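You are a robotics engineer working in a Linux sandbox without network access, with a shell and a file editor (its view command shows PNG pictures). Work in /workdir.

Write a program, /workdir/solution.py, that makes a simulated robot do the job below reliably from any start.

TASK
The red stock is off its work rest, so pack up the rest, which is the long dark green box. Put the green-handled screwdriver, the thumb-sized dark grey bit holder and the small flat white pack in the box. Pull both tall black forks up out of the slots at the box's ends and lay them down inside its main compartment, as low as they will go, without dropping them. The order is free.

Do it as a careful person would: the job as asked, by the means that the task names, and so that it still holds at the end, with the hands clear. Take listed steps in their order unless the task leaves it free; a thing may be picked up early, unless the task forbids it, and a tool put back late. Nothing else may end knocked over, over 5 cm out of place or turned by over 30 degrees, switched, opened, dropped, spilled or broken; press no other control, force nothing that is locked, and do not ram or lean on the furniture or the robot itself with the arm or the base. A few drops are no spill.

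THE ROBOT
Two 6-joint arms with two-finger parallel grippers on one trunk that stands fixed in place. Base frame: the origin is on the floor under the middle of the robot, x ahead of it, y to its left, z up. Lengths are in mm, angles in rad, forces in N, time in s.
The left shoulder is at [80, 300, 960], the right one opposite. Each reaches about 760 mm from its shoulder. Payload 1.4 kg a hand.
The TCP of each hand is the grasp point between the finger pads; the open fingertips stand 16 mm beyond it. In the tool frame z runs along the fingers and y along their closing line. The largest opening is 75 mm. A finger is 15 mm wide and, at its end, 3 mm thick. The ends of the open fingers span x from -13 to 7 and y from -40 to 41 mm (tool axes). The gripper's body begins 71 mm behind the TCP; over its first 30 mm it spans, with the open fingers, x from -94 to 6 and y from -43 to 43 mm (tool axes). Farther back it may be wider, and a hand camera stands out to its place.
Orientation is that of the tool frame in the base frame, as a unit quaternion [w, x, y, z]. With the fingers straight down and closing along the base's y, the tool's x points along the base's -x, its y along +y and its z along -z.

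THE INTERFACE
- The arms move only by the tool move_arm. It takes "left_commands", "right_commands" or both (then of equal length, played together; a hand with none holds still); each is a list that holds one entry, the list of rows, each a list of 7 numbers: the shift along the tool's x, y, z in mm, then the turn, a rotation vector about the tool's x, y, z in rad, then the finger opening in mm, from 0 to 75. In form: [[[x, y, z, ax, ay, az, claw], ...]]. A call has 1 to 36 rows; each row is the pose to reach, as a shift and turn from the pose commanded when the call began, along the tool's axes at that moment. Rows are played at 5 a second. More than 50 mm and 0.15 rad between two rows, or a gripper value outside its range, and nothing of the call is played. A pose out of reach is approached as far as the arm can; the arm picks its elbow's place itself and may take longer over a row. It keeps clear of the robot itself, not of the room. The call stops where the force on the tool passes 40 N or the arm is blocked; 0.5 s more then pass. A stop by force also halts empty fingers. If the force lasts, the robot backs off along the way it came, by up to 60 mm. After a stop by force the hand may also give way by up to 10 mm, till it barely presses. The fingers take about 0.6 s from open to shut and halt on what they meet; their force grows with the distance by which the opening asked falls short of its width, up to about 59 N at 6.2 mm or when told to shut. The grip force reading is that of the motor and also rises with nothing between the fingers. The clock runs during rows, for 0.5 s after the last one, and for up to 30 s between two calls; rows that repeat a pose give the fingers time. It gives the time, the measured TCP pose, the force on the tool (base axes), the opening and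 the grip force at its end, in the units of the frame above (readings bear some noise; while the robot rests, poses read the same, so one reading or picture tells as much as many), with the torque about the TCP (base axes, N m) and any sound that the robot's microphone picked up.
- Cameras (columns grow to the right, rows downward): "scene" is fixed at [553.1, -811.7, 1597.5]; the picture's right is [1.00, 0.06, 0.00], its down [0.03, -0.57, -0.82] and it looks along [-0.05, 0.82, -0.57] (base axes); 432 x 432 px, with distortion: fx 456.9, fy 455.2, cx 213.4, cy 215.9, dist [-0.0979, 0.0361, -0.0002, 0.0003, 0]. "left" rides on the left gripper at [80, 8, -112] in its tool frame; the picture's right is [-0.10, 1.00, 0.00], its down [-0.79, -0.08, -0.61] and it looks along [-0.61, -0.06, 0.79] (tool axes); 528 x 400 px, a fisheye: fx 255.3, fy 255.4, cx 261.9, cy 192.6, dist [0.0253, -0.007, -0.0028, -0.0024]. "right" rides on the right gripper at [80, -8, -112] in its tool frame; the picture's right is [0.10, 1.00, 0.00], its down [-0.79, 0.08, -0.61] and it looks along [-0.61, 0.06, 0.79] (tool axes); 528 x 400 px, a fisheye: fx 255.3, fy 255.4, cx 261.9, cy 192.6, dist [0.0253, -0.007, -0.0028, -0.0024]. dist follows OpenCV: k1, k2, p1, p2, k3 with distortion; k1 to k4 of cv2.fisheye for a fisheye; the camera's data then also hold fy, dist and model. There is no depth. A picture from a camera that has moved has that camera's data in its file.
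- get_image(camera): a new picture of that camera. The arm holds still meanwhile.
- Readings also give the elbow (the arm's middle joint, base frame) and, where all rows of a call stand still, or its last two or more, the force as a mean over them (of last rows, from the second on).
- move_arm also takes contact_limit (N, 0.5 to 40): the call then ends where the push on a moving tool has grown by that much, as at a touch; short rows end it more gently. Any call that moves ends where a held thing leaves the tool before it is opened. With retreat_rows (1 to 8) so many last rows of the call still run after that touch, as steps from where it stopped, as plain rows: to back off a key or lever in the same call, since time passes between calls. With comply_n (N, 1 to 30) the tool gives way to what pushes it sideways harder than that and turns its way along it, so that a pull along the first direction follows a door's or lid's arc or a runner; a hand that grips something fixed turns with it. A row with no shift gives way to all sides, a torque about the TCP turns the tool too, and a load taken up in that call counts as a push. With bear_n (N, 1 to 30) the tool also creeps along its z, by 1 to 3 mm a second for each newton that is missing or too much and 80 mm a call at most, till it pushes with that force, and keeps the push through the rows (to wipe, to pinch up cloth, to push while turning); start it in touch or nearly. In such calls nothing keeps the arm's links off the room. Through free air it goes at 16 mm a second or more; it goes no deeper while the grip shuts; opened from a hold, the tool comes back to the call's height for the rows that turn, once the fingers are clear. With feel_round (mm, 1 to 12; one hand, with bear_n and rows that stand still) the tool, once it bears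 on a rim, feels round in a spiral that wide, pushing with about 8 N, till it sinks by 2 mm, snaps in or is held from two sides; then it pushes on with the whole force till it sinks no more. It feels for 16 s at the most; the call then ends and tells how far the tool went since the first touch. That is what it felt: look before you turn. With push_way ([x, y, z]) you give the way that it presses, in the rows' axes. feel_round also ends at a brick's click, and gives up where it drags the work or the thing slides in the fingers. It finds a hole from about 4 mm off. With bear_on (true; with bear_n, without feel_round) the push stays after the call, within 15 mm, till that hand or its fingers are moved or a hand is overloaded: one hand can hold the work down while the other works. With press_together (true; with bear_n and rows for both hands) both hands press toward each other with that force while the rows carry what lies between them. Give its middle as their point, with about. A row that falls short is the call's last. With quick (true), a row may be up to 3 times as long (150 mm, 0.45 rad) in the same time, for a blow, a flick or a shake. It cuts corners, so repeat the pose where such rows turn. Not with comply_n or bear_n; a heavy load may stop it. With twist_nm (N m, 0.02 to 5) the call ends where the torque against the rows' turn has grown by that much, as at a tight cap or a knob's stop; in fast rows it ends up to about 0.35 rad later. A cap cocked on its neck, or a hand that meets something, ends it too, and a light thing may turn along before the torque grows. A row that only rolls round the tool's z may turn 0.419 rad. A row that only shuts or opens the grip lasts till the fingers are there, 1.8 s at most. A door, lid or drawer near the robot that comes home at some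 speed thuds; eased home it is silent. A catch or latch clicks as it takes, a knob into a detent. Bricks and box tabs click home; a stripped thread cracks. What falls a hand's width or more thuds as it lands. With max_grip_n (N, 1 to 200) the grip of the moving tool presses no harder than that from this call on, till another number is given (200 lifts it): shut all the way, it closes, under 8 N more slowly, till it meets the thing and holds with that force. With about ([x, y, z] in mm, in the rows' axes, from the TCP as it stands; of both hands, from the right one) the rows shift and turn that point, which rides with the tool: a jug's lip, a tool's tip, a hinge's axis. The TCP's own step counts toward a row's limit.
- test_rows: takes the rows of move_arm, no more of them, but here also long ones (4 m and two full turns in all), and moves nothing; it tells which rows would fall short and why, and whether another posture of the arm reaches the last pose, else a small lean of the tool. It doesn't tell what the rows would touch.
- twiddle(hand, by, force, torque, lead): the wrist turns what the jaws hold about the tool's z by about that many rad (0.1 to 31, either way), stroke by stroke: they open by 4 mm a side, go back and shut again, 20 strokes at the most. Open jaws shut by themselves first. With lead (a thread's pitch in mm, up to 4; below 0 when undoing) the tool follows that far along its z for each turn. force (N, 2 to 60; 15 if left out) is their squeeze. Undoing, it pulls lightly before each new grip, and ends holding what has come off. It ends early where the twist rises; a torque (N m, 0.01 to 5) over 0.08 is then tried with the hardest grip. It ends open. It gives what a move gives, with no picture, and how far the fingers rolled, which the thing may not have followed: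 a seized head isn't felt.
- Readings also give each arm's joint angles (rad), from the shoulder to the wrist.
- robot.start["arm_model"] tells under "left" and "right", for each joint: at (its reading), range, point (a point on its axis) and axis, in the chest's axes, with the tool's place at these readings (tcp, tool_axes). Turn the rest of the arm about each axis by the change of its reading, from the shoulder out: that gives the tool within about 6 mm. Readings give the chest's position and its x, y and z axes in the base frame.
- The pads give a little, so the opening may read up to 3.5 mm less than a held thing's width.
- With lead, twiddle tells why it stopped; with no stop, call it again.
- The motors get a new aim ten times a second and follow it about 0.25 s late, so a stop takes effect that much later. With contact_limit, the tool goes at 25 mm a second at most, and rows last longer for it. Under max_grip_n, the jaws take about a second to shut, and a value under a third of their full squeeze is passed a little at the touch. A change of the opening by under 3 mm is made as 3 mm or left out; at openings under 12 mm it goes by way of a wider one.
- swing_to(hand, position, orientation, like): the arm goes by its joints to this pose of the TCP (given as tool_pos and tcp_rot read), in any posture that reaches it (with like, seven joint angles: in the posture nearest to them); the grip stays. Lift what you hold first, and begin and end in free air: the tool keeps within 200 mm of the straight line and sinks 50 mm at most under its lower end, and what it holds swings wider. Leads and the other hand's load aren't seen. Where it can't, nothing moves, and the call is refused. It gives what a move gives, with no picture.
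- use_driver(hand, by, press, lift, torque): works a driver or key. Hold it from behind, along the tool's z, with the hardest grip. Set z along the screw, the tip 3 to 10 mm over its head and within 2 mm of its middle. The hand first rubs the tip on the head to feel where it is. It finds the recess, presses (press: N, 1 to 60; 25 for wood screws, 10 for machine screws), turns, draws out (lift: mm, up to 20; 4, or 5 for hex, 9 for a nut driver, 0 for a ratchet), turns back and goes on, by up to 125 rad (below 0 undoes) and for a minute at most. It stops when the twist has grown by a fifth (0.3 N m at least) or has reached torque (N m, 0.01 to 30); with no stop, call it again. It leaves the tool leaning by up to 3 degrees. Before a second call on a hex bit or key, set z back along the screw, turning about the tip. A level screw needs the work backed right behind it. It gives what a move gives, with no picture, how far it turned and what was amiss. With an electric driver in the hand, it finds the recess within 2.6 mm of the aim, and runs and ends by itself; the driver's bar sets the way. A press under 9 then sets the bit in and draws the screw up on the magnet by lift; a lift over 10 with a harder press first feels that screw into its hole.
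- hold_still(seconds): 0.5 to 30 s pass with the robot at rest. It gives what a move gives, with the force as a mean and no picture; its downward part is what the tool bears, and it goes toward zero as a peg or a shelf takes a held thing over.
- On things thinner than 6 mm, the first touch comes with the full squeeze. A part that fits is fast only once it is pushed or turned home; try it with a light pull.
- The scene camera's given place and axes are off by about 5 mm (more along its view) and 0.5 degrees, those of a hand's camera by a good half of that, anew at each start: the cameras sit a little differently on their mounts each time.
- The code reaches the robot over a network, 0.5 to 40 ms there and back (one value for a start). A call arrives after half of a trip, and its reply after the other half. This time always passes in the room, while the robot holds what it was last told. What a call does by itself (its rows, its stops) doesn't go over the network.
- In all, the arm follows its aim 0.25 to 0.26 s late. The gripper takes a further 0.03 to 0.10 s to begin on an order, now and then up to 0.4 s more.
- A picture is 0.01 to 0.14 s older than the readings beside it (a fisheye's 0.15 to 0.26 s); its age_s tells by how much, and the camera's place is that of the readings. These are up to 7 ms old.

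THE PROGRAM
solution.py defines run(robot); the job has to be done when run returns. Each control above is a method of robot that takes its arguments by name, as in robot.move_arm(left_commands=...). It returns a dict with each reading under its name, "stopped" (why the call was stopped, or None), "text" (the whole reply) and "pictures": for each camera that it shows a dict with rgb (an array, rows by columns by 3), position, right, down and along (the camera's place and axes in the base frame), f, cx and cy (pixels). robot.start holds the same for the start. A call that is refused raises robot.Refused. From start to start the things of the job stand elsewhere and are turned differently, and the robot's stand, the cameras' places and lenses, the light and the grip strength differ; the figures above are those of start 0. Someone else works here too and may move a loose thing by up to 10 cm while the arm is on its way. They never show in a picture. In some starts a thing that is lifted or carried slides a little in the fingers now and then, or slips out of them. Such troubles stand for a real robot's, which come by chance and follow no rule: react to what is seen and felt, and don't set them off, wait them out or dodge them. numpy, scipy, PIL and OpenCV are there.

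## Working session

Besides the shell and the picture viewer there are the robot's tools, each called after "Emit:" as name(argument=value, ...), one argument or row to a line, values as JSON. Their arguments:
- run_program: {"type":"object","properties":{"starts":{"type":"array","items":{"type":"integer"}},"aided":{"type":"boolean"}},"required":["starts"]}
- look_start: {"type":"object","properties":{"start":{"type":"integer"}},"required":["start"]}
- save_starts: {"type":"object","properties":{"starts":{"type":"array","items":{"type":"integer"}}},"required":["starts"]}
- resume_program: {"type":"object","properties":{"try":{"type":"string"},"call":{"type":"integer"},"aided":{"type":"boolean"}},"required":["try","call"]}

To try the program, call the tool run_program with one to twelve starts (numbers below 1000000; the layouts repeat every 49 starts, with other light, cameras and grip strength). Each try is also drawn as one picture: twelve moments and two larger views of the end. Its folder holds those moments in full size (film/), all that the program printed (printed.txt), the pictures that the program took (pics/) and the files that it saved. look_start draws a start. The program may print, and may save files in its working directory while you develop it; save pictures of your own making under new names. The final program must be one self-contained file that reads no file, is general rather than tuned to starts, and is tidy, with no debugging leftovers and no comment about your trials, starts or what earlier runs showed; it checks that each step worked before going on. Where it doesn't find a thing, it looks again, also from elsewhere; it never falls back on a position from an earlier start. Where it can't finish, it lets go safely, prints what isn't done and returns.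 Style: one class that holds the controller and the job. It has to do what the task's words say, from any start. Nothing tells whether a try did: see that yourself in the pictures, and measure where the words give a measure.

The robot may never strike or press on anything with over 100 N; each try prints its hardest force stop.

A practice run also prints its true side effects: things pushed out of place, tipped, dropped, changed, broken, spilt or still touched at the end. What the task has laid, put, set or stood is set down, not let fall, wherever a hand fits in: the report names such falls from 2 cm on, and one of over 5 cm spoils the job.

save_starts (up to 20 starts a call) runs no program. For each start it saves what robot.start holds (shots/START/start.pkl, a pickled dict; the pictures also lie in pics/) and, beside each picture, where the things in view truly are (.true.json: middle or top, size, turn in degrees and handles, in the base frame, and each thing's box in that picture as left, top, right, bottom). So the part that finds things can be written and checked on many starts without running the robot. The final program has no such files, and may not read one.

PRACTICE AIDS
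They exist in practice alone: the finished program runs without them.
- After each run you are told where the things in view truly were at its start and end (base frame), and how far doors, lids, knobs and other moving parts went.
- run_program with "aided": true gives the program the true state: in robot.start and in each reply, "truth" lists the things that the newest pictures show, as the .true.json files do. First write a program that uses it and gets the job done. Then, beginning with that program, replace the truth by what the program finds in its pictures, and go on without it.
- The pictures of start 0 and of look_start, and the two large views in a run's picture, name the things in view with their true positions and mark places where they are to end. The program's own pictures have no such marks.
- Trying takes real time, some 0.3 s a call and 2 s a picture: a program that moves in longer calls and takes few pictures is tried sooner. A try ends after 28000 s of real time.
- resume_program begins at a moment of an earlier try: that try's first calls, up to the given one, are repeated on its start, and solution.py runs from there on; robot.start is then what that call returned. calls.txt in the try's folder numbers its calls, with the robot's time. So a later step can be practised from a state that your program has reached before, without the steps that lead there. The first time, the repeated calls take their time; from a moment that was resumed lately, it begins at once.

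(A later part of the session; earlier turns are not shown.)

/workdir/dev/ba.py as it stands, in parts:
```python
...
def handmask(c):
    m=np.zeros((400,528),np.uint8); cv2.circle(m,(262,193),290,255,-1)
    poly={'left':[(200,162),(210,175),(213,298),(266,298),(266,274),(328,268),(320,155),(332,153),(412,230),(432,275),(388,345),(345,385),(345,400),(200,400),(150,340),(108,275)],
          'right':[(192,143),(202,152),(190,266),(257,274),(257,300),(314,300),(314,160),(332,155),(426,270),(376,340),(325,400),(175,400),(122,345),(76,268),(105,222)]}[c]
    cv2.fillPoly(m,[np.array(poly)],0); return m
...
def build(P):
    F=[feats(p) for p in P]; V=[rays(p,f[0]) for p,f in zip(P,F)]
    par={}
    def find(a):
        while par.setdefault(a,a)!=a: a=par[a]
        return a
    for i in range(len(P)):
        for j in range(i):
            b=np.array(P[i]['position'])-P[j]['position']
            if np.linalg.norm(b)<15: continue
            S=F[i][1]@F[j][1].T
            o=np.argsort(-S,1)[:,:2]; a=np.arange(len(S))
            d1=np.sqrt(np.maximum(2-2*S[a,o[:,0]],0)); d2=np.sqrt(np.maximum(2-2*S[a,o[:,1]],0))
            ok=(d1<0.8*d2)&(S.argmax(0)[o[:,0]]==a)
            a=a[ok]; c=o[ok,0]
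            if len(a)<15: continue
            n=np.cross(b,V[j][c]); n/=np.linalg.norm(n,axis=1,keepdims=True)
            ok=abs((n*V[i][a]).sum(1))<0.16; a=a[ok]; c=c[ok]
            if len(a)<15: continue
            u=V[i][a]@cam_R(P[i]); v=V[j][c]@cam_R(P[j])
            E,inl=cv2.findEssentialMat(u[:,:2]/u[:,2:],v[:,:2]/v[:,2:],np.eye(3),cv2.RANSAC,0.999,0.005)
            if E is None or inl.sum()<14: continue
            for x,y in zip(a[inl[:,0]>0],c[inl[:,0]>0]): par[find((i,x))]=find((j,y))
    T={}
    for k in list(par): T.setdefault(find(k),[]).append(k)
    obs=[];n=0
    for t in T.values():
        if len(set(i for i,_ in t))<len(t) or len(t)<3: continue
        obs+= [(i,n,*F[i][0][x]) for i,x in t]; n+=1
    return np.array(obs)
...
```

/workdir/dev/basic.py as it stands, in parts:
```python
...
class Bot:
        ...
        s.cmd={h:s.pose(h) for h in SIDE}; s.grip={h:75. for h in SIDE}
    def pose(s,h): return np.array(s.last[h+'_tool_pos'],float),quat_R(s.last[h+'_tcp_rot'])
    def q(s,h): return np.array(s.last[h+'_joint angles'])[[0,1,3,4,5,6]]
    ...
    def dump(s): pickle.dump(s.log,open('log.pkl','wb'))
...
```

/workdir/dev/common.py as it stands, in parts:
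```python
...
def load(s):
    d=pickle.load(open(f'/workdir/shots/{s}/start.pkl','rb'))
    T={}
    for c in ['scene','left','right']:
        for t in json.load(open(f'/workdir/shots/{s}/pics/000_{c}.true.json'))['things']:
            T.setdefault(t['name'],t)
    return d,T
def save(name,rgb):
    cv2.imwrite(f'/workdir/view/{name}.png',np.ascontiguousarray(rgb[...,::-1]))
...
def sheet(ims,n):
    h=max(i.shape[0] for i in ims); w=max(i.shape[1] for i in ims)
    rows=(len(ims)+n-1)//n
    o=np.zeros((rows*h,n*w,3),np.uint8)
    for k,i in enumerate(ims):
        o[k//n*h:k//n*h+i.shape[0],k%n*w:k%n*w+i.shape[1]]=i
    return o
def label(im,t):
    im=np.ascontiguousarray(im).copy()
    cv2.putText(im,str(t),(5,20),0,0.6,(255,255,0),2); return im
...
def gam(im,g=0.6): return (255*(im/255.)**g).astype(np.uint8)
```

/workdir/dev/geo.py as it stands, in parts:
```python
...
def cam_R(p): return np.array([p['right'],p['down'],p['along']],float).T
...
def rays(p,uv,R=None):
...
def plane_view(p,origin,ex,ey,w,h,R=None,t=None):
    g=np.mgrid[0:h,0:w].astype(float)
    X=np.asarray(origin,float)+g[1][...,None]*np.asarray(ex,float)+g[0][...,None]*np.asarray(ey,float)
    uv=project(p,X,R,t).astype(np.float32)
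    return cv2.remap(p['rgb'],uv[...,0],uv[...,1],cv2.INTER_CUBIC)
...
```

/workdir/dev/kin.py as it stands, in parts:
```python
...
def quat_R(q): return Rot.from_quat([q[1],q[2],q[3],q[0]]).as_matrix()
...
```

View /workdir/view/b.png

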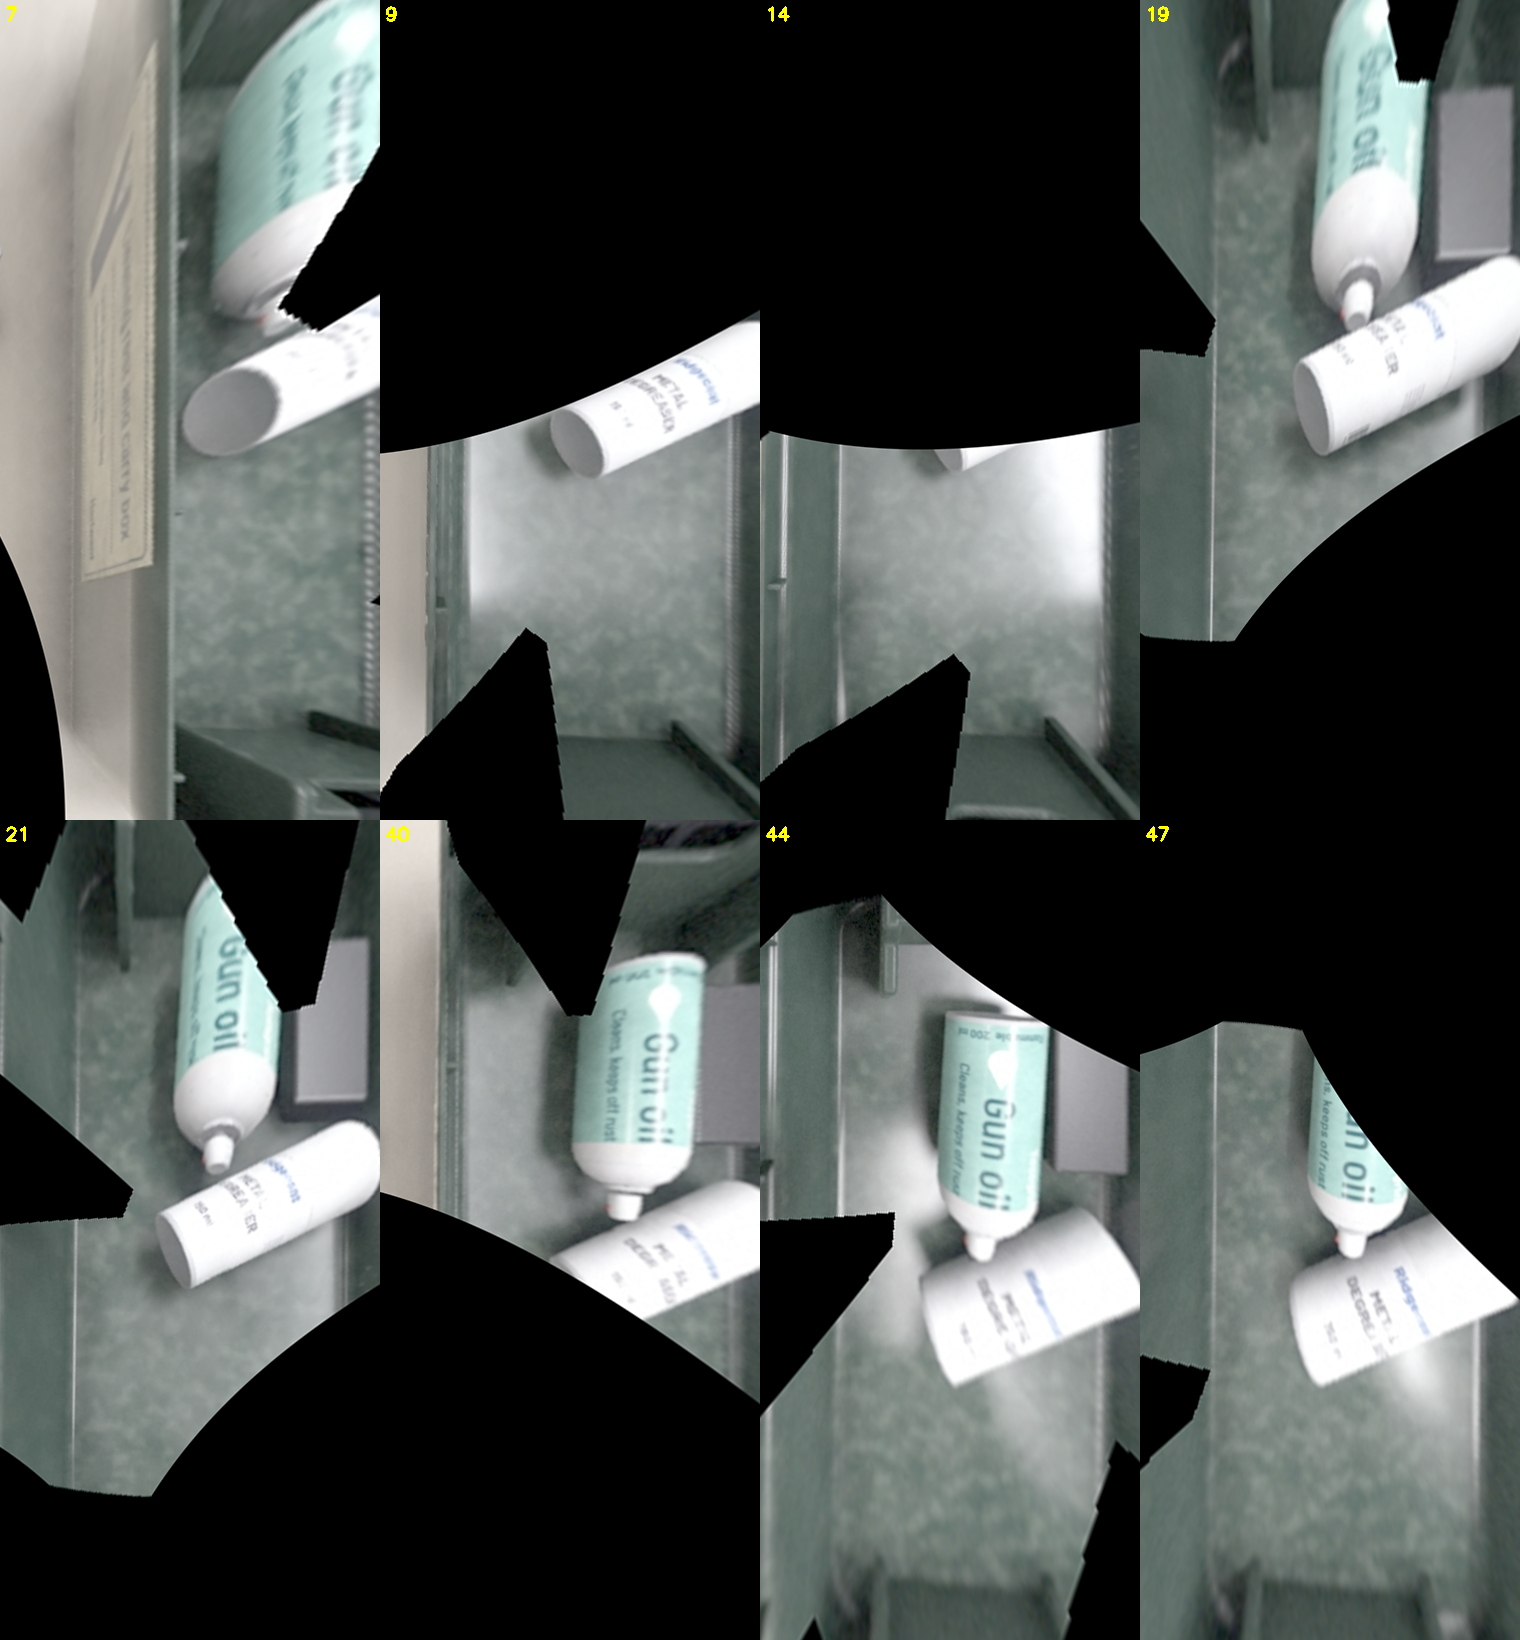

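```bash
cd /workdir/dev; cat > al.py <<'E'
from ba import *
np.set_printoptions(precision=1,suppress=True)
P,obs,R,t,X,err=pickle.load(open('ba6.pkl','rb'))
pi=obs[:,1].astype(int); good=np.bincount(pi,err<0.7)>=3
good&=np.bincount(pi,err>2)==0
G=X[good]; C=np.array([630,-40,930.])
def tr(v,G): return (G-C)@Rot.from_rotvec(v[:3]).as_matrix().T*(1+v[6])+C+v[3:6]
def cyl(Y,c,yaw,r,L):
    a=np.array([np.cos(yaw),np.sin(yaw),0]); d=Y-c; s=d@a
    return np.where(abs(s)<L,np.linalg.norm(d-s[:,None]*a,axis=1)-r,99)
def res(v,parts=False):
    Y=tr(v,G)
    D=np.array([np.where((abs(Y[:,0]-630)<100)&(abs(Y[:,1]+40)<230),Y[:,2]-912,99),
      cyl(Y,np.array([634,76,942.4]),np.radians(87),30.5,75),cyl(Y,np.array([648,-43,938]),np.radians(26),26,70),
      np.where((abs(Y[:,0]-628)<60)&(Y[:,2]>1020)&(Y[:,2]<1185),Y[:,1]+287.5,99),np.where((abs(Y[:,0]-628)<60)&(Y[:,2]>1020)&(Y[:,2]<1185),Y[:,1]-200.5,99)])
    if parts: return D
    return D[abs(D).argmin(0),np.arange(len(Y))]
v=np.array([0,0.05,0,0,0,-17,0.])
for sc in (8,4,2,1):
    m=abs(res(v))<4*sc
    v=least_squares(lambda v:np.clip(res(v)[m],-30,30),v,loss='cauchy',f_scale=sc,x_scale=[.01,.01,.01,1,1,1,.01]).x
    print(np.degrees(v[:3]),v[3:6],v[6]*100)
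D=res(v,True)
for d in D: m=abs(d)<6; print(m.sum(),np.percentile(d[m],[10,50,90]) if m.any() else '')
Q=Rot.from_rotvec(v[:3]).as_matrix(); R=Q@R; t=tr(v,t); X=tr(v,X)
pickle.dump((P,R,t,X[good]),open('al6.pkl','wb'))
from kin import *
for i,p in enumerate(P):
    h=p['cam']; dR=R[i]@cam_R(p).T; tp=np.array(p['state'][h+'_tool_pos'])
    print(p['i'],h,np.degrees(Rot.from_matrix(dR).as_rotvec()),'tcp',t[i]+dR@(tp-p['position'])-tp)
o=[]
for i,p in enumerate(P):
    if p['i'] in (9,14,21,40,44,47):
        p=dict(p); p['rgb']=gam(p['rgb'],0.5)*(handmask(p['cam'])[...,None]>0)
        im=plane_view(p,[500,260,912],[0.5,0,0],[0,-0.5,0],520,1200,R[i],t[i]); o.append(im)
o=np.array(o).astype(float); w=(o.sum(-1,keepdims=True)>30)
def grid(im,x0,y0,sx,sy,step=20):
    im=np.ascontiguousarray(im).copy()
    for x in range(-400,1300,step):
        u=int((x-x0)/sx)
        if 0<=u<im.shape[1]: im[::4,u]=(255,0,0); cv2.putText(im,str(x),(u+1,10),0,0.35,(255,255,0))
        u=int((x-y0)/sy)
        if 0<=u<im.shape[0]: im[u,::4]=(255,0,0); cv2.putText(im,str(x),(0,u-1),0,0.35,(255,255,0))
    return im
a=o[4].copy(); a[700:]=o[1][700:]
save('b',sheet([grid(x.astype(np.uint8),-130,300,.5,-.5) for x in [(o*w).sum(0)/np.maximum(w.sum(0),1),a,o[5]]],3))
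E
python3 al.py
```

```text
[0.4 2.7 2.5] [ -5.5   5.  -16.3] -1.2148678348685351
[0.6 2.6 0.8] [ -8.8   5.8 -16.4] -1.0180188598993938
[0.6 2.5 0.4] [ -9.6   5.6 -16.4] -0.9023829083534716
[0.6 2.5 0.2] [ -9.8   4.9 -16.5] -0.5670788830037368
52 [-1.9  0.1  1.9]
67 [-1.8 -0.   0.9]
16 [-2.8 -0.   2.8]
12 [-5.7 -2.5  1.8]
8 [-2.7 -0.7  0.9]
2 right [ 1.3  3.9 -2.7] tcp [  5.2   7.8 -14.4]
5 right [-1.3  3.9 -2.6] tcp [  4.3  -2.  -11.7]
7 right [-0.8  4.1 -2.3] tcp [  2.7   0.7 -14.2]
9 right [-0.5  4.8 -2.5] tcp [  5.9  -5.1 -20.3]
12 right [-1.5  6.8 -2.6] tcp [ -7.5 -11.9 -34.3]
14 right [ 0.2  2.9 -2.5] tcp [ 5.9 -4.4 -8.8]
16 right [-0.6  4.6 -2.3] tcp [ -8.4  -9.1 -25.4]
19 right [-1.1  5.5 -2.1] tcp [ -8.4  -5.  -24. ]
21 right [-1.3  4.5 -2.3] tcp [ -1.   -9.6 -22.7]
23 right [-0.6  4.2 -2.2] tcp [  3.9   0.3 -16.3]
26 right [ 1.6  4.2 -2.1] tcp [  5.5   7.  -19.2]
28 right [ 4.   5.2 -1.6] tcp [  0.3  10.1 -24. ]
30 right [ 1.4  3.9 -2.7] tcp [  5.2   8.1 -14.6]
33 left [-1.9  0.8  1.6] tcp [-5.4 -3.2 -1.7]
35 left [-0.7  1.5  1.8] tcp [-5.   2.1 -1. ]
37 left [-0.7  1.8  1.3] tcp [-5.6  3.2 -4.7]
40 left [-1.1  1.8  1. ] tcp [-5.4 -4.   1. ]
42 left [-1.3  1.3  0.9] tcp [-2.5 -3.1 -2.7]
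44 left [-0.6  1.8  1.2] tcp [-1.1  7.9 -6. ]
47 left [-0.2  2.5  0.8] tcp [-1.6  6.8 -6.9]
49 left [-0.7  1.9  0.8] tcp [-6.7  0.4 -6.9]
51 left [-1.6  1.4  0.5] tcp [-6.5 -2.5 -5.8]
54 left [-2.5  1.5  0.6] tcp [-0.8 -0.8 -2.8]
56 left [-2.   0.8  1.6] tcp [-5.3 -3.4 -1.9]
58 left [-0.2  2.5  1.3] tcp [ 1.6  5.2 -3.1]
```

View /workdir/view/b.png

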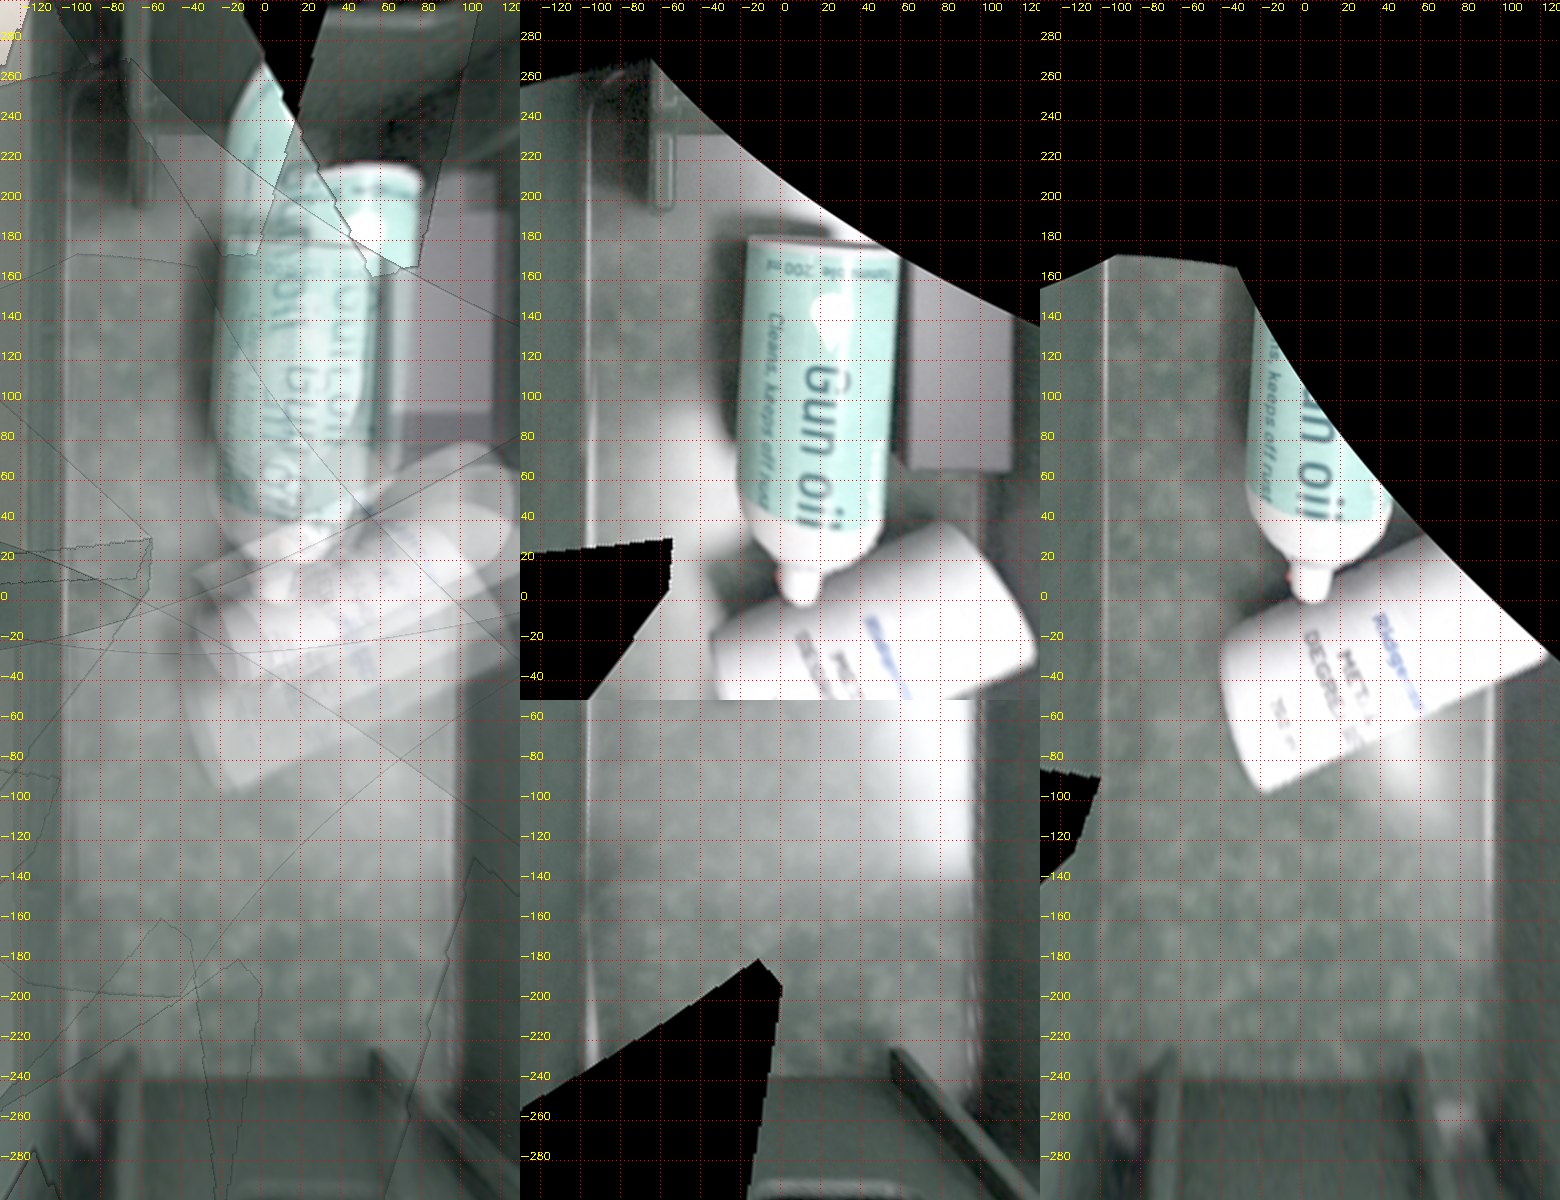

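```bash
cd /workdir/dev; cat >> common.py <<'E'
def grid(im,x0,y0,sx,sy,step=20):
    im=np.ascontiguousarray(im).copy()
    for x in range(-1000,1400,step):
        u=int(round((x-x0)/sx))
        if 0<=u<im.shape[1]: im[::4,u]=(255,0,0); cv2.putText(im,str(x),(u+1,10),0,0.35,(255,255,0))
        u=int(round((x-y0)/sy))
        if 0<=u<im.shape[0]: im[u,::4]=(255,0,0); cv2.putText(im,str(x),(0,u-1),0,0.35,(255,255,0))
    return im
E
python3 -c "
from ba import *
P,R,t,X=pickle.load(open('al6.pkl','rb'))
ix={p['i']:i for i,p in enumerate(P)}
o=[]
for n,y in ((47,-287.5),(35,-287.5),(37,-287.5),(28,-312.5),(7,200.5),(23,200.5),(54,225.5),(42,200.5)):
    i=ix[n]; p=dict(P[i]); p['rgb']=gam(p['rgb'],0.45)
    o.append(label(grid(plane_view(p,[540,y,1200],[0.4,0,0],[0,0,-0.4],450,750,R[i],t[i]),-90,1200,.4,-.4),n))
save('b',sheet(o,4))
"
```

```text
(no output)
```

View /workdir/view/b.png

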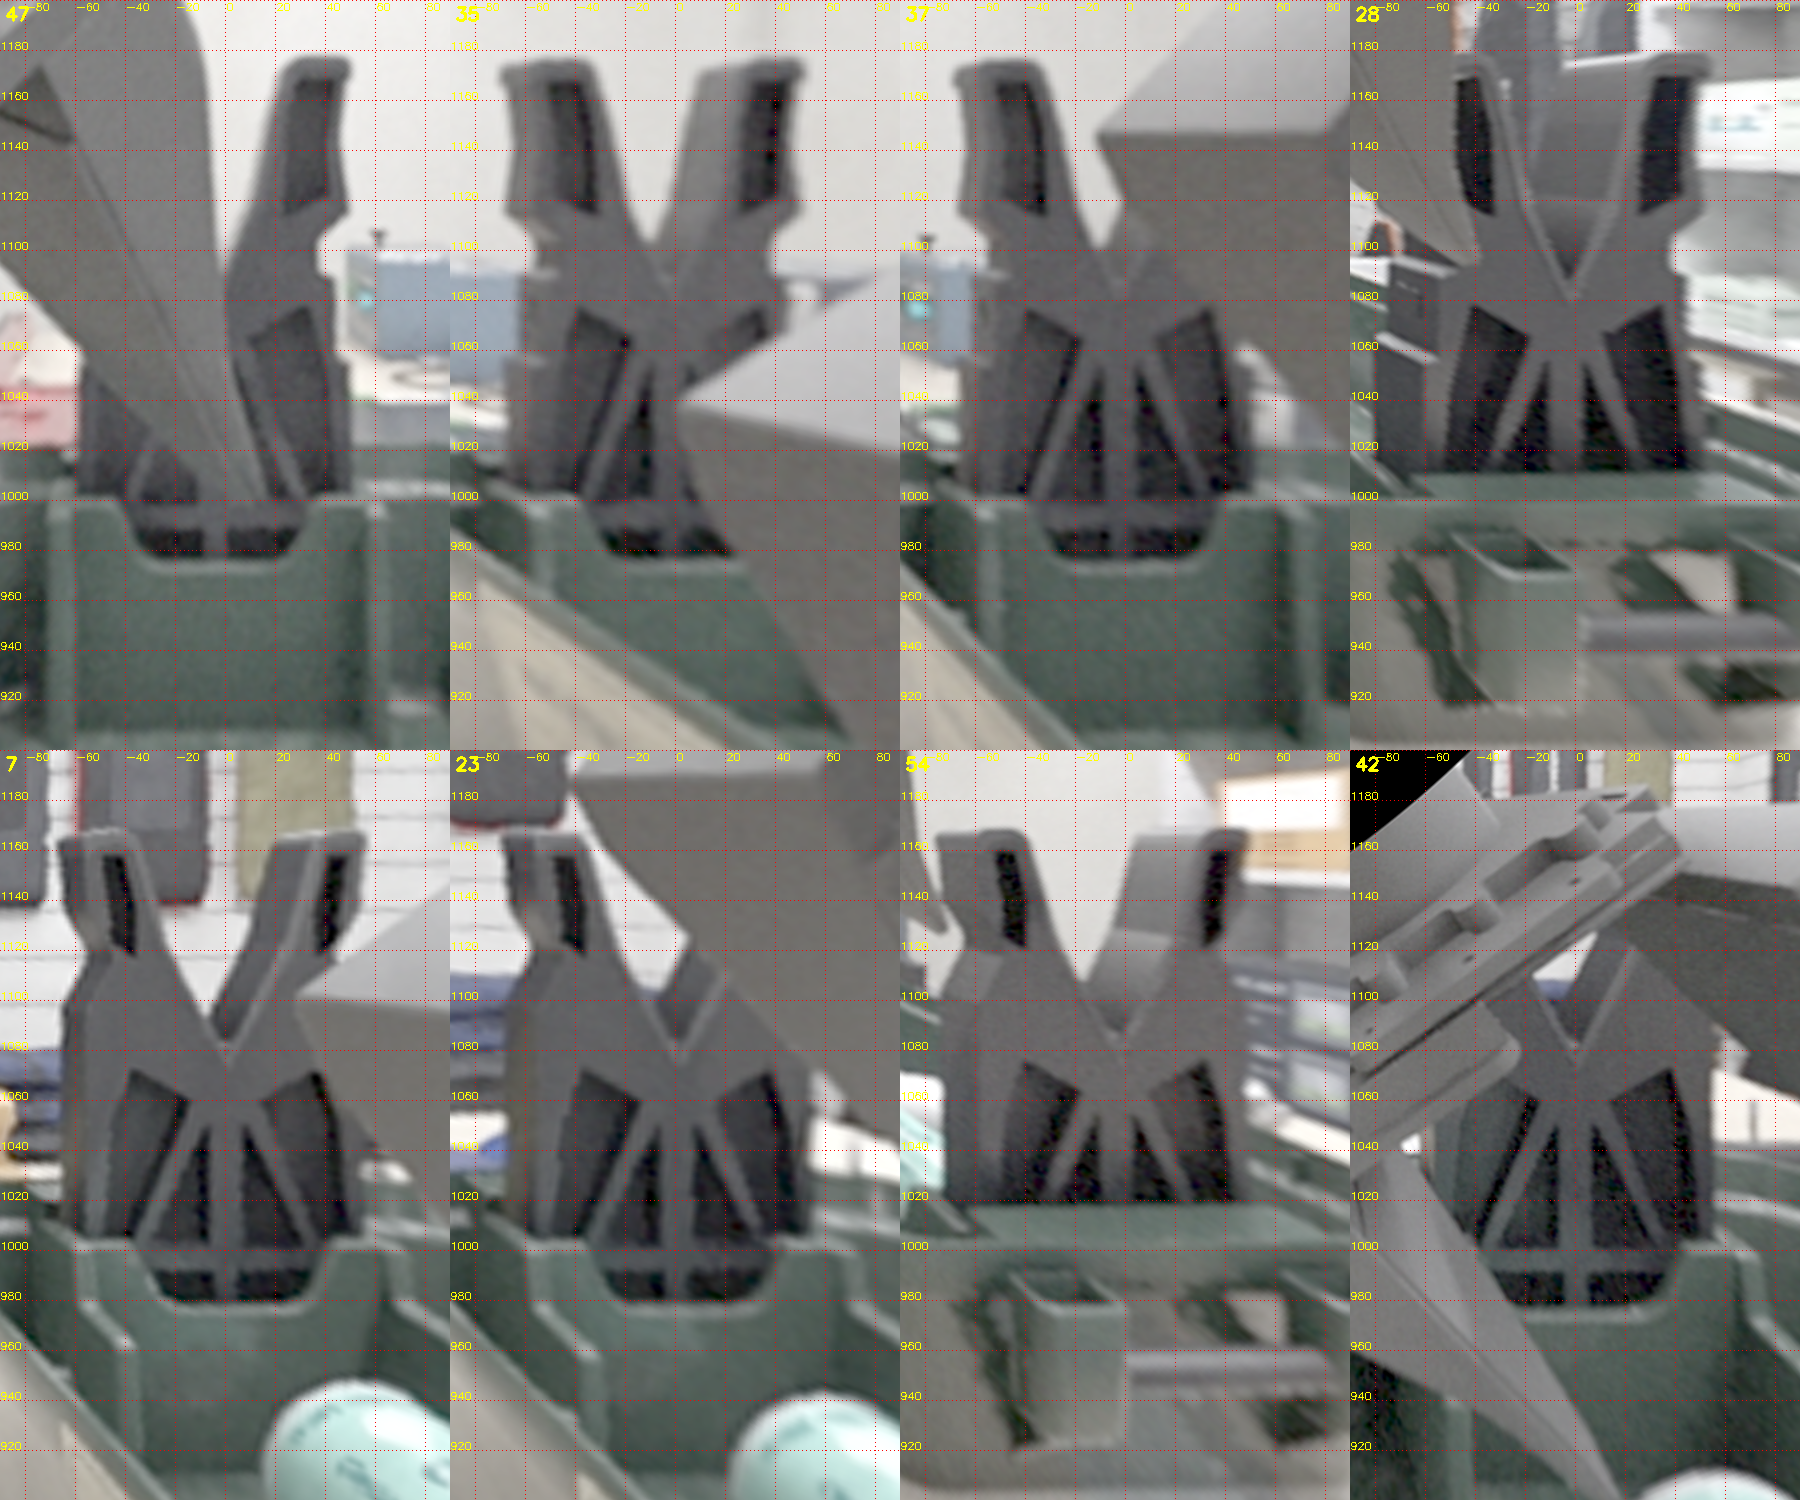

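```bash
cd /workdir/dev; cat > fit2d.py <<'E'
from common import *
from scipy.ndimage import distance_transform_edt as edt, map_coordinates as mc
NAR=[(0,0),(54,0),(56,55),(52,112),(47,116),(47,140),(39,146),(39,158),(51,169),(47,195),(52,225),(50,231),(25,231),(17,172),(0,135)]
WID=[(0,0),(54,0),(56,55),(55,150),(46,170),(52,185),(55,218),(36,218),(23,171),(0,131)]
def poly(h): h=np.array(h,float); return np.r_[h,h[-2:0:-1]*[-1,1]]
def dense(p): return np.concatenate([np.linspace(a,b,int(np.linalg.norm(b-a)/4)+1,endpoint=False) for a,b in zip(p,np.roll(p,-1,0))])
F=np.zeros((640,300),np.uint8)
def fp(p,v): cv2.fillPoly(F,[np.round((np.array(p)+[150,320])*8).astype(np.int32)],v,shift=3)
def rect(c,yaw,l0,l1,r):
    a=np.array([np.cos(yaw),np.sin(yaw)]); n=np.array([-a[1],a[0]]); return [c+a*s+n*t for s,t in ((l0,-r),(l1,-r),(l1,r),(l0,r))]
fp([(-98,-250),(-80,-270),(80,-270),(98,-250),(98,250),(80,268),(-80,268),(-98,250)],1)
fp([(-68,-238),(63,-238),(63,-300),(-68,-300)],0);fp([(-65,233),(63,233),(63,300),(-65,300)],0)
for x in (-67,55): fp([(x,-224),(x+8,-224),(x+8,-300),(x,-300)],0); fp([(x,195),(x+8,195),(x+8,300),(x,300)],0)
fp(rect(np.array([18,-3]),np.radians(26),-52,76,26),0); fp(rect(np.array([4,116]),np.radians(87),-69,69,30.5),0);fp(rect(np.array([4,116]),np.radians(87),-88,0,8),0);fp(rect(np.array([76,131]),np.radians(90),-55,55,25),0)
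D=edt(F)-edt(1-F)
ims=[]
for name,h in (('nar',NAR),('wid',WID)):
    p=poly(h)-[0,110]; d=dense(p); res=[]
    for yaw in range(0,360,2):
        c,s=np.cos(np.radians(yaw)),np.sin(np.radians(yaw)); Q=d@np.array([[c,s],[-s,c]])
        g=np.mgrid[-50:51:2,-190:-60:2].reshape(2,-1).T
        W=(g[:,None]+Q+[150,320]).round().astype(int); v=D[np.clip(W[...,1],0,639),np.clip(W[...,0],0,299)].min(1); k=v.argmax(); res.append((v[k],yaw,*g[k]))
    res=np.array(res); pk=[r for i,r in enumerate(res) if r[0]>=res[(i+np.arange(-8,9))%180,0].max()]
    pk.sort(key=lambda r:-r[0]); print(name,np.round(pk,1))
    for r in pk[:4]:
        im=np.dstack([F*200]*3).copy(); c,s=np.cos(np.radians(r[1])),np.sin(np.radians(r[1]))
        cv2.polylines(im,[(p@np.array([[c,s],[-s,c]])+r[2:]+[150,320]).astype(np.int32)],True,(255,0,0)); ims.append(label(im[::-1][200:],f'{name} {r[0]:.0f}'))
save('a',sheet(ims,4))
E
python3 fit2d.py
```

```text
nar [[  -9.4  174.    22.   -62. ]
 [ -11.     0.     2.  -138. ]
 [ -14.    36.     0.  -130. ]
 [ -14.    38.     2.  -130. ]
 [ -16.   218.    -4.  -126. ]
 [ -16.   220.    -2.  -128. ]
 [ -16.   320.    -2.  -134. ]
 [ -18.    90.     6.  -190. ]
 [ -18.   270.    -6.  -190. ]]
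wid [[  -2.8    0.     2.  -128. ]
 [  -2.8  348.   -24.  -120. ]
 [  -2.8  358.     0.  -126. ]
 [  -9.4  174.    22.   -62. ]
 [ -12.    90.    -2.  -190. ]
 [ -12.   270.     0.  -190. ]
 [ -14.    36.    -4.  -130. ]
 [ -14.    38.    -2.  -130. ]
 [ -14.    40.     0.  -132. ]
 [ -14.   140.     0.  -132. ]
 [ -14.   218.    -2.  -132. ]
 [ -14.   220.     0.  -132. ]
 [ -14.   320.     0.  -132. ]]
```

View /workdir/view/a.png

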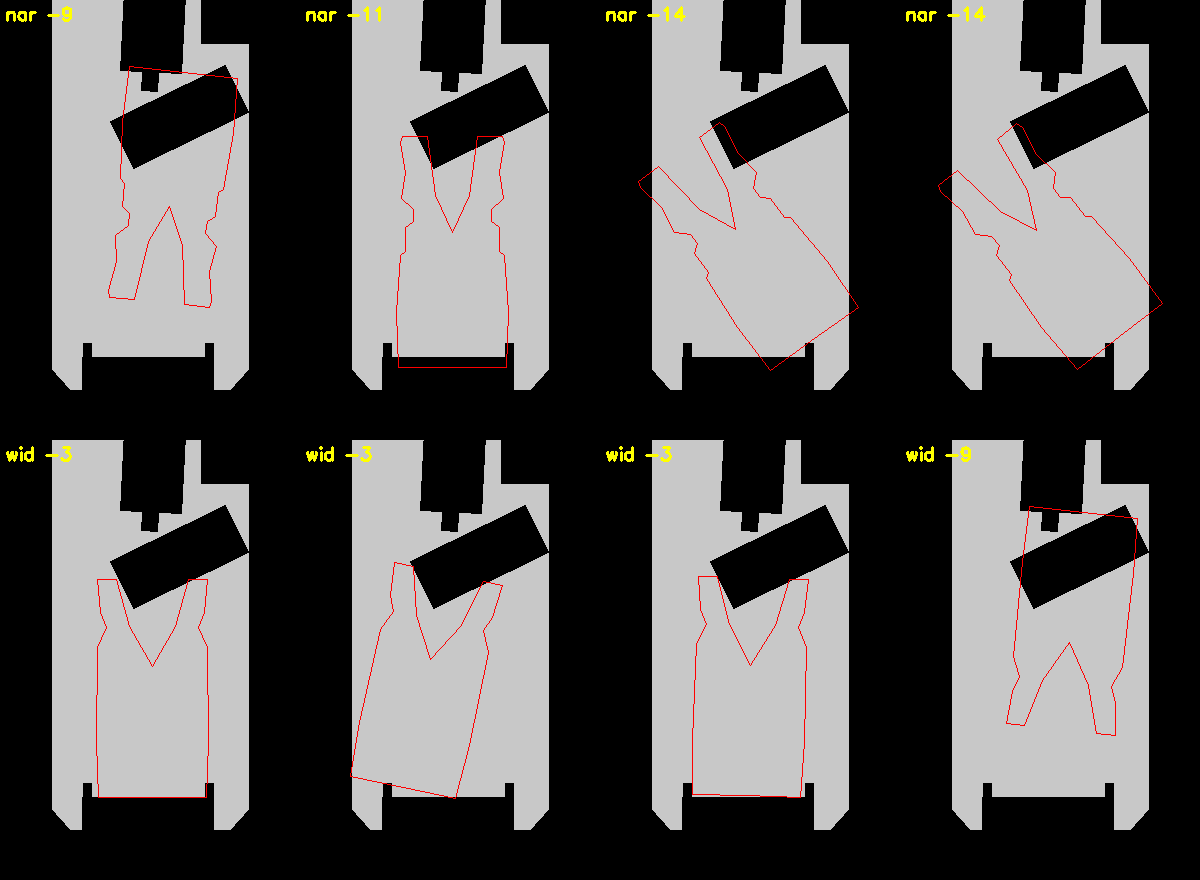

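```bash
cd /workdir/dev; python3 -c "
from ba import *
np.set_printoptions(precision=1,suppress=True)
P,R,t,X=pickle.load(open('al6.pkl','rb'))
ix={p['i']:i for i,p in enumerate(P)}
o=[]
for n in (7,14,21,37,42,47):
    i=ix[n]; p=dict(P[i]); p['rgb']=gam(p['rgb'],0.45); print(n,t[i]-[630,-40,0])
    o.append(label(grid(plane_view(p,[470,290,1003],[0.6,0,0],[0,-0.6,0],533,1100,R[i],t[i]),-160,330,.6,-.6),n))
a=o[1].copy(); a[:550]=o[4][:550]
save('b',sheet([o[0],a,o[3]],3))
from kin import *
for n,pts in ((33,[((200,171),-37.5),((157,276),-37.5),((165,260),-37.5),((205,190),-37.5),((206,300),-37.5),((327,161),37.5),((380,270),37.5),((336,272),37.5)]),):
    p=P[ix[n]]; Rt=quat_R(p['state']['left_tcp_rot']); c=Rt.T@(p['position']-np.array(p['state']['left_tool_pos'])); print(c)
    for uv,y in pts:
        v=Rt.T@rays(p,uv); print(uv,c+v*(y-c[1])/v[1])
    for uv in [(118,275),(123,262),(423,272),(405,236),(272,280),(170,306),(383,310),(160,330),(380,335)]:
        v=Rt.T@rays(p,uv); print(uv,[c+v*(x-c[0])/v[0] for x in (10,0,-15)])
"
```

```text
7 [-243.1 -152.2 1136.6]
14 [ -90.8  -76.2 1170.8]
21 [ -58.7 -101.7 1152.8]
37 [-248.   189.  1133.7]
42 [-120.2   30.8 1142.1]
47 [ -35.5  170.4 1135.1]
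[  79.1    8.9 -110.6]
(200, 171) [ -0.9 -37.5  19.5]
(157, 276) [  5.8 -37.5 -61.3]
(165, 260) [  3.7 -37.5 -52. ]
(205, 190) [-15.2 -37.5  18.9]
(206, 300) [-53.4 -37.5 -38.6]
(327, 161) [ 5.9 37.5  8. ]
(380, 270) [ 16.6  37.5 -71.1]
(336, 272) [-37.7  37.5 -34.2]
(118, 275) [array([ 10. , -51.8, -64.4]), array([  0. , -60.6, -57.8]), array([-15. , -73.8, -47.7])]
(123, 262) [array([ 10. , -52. , -58.2]), array([  0. , -60.8, -50.6]), array([-15. , -74.1, -39.2])]
(423, 272) [array([ 10. ,  55.5, -70.6]), array([  0. ,  62.3, -64.8]), array([-15. ,  72.4, -56.1])]
(405, 236) [array([ 10. ,  55.2, -53.9]), array([  0. ,  61.9, -45.7]), array([-15. ,  72. , -33.5])]
(272, 280) [array([ 10. ,   5.2, -66.4]), array([  0. ,   4.7, -60. ]), array([-15. ,   3.9, -50.4])]
(170, 306) [array([ 10. , -27. , -75.6]), array([  0. , -32.2, -70.6]), array([-15., -40., -63.])]
(383, 310) [array([ 10. ,  37.4, -81.1]), array([  0. ,  41.5, -76.8]), array([-15. ,  47.7, -70.4])]
(160, 330) [array([ 10. , -28.5, -84.2]), array([  0. , -33.9, -80.4]), array([-15. , -42. , -74.6])]
(380, 335) [array([ 10. ,  34.5, -88.6]), array([  0. ,  38.2, -85.5]), array([-15. ,  43.8, -80.7])]
```

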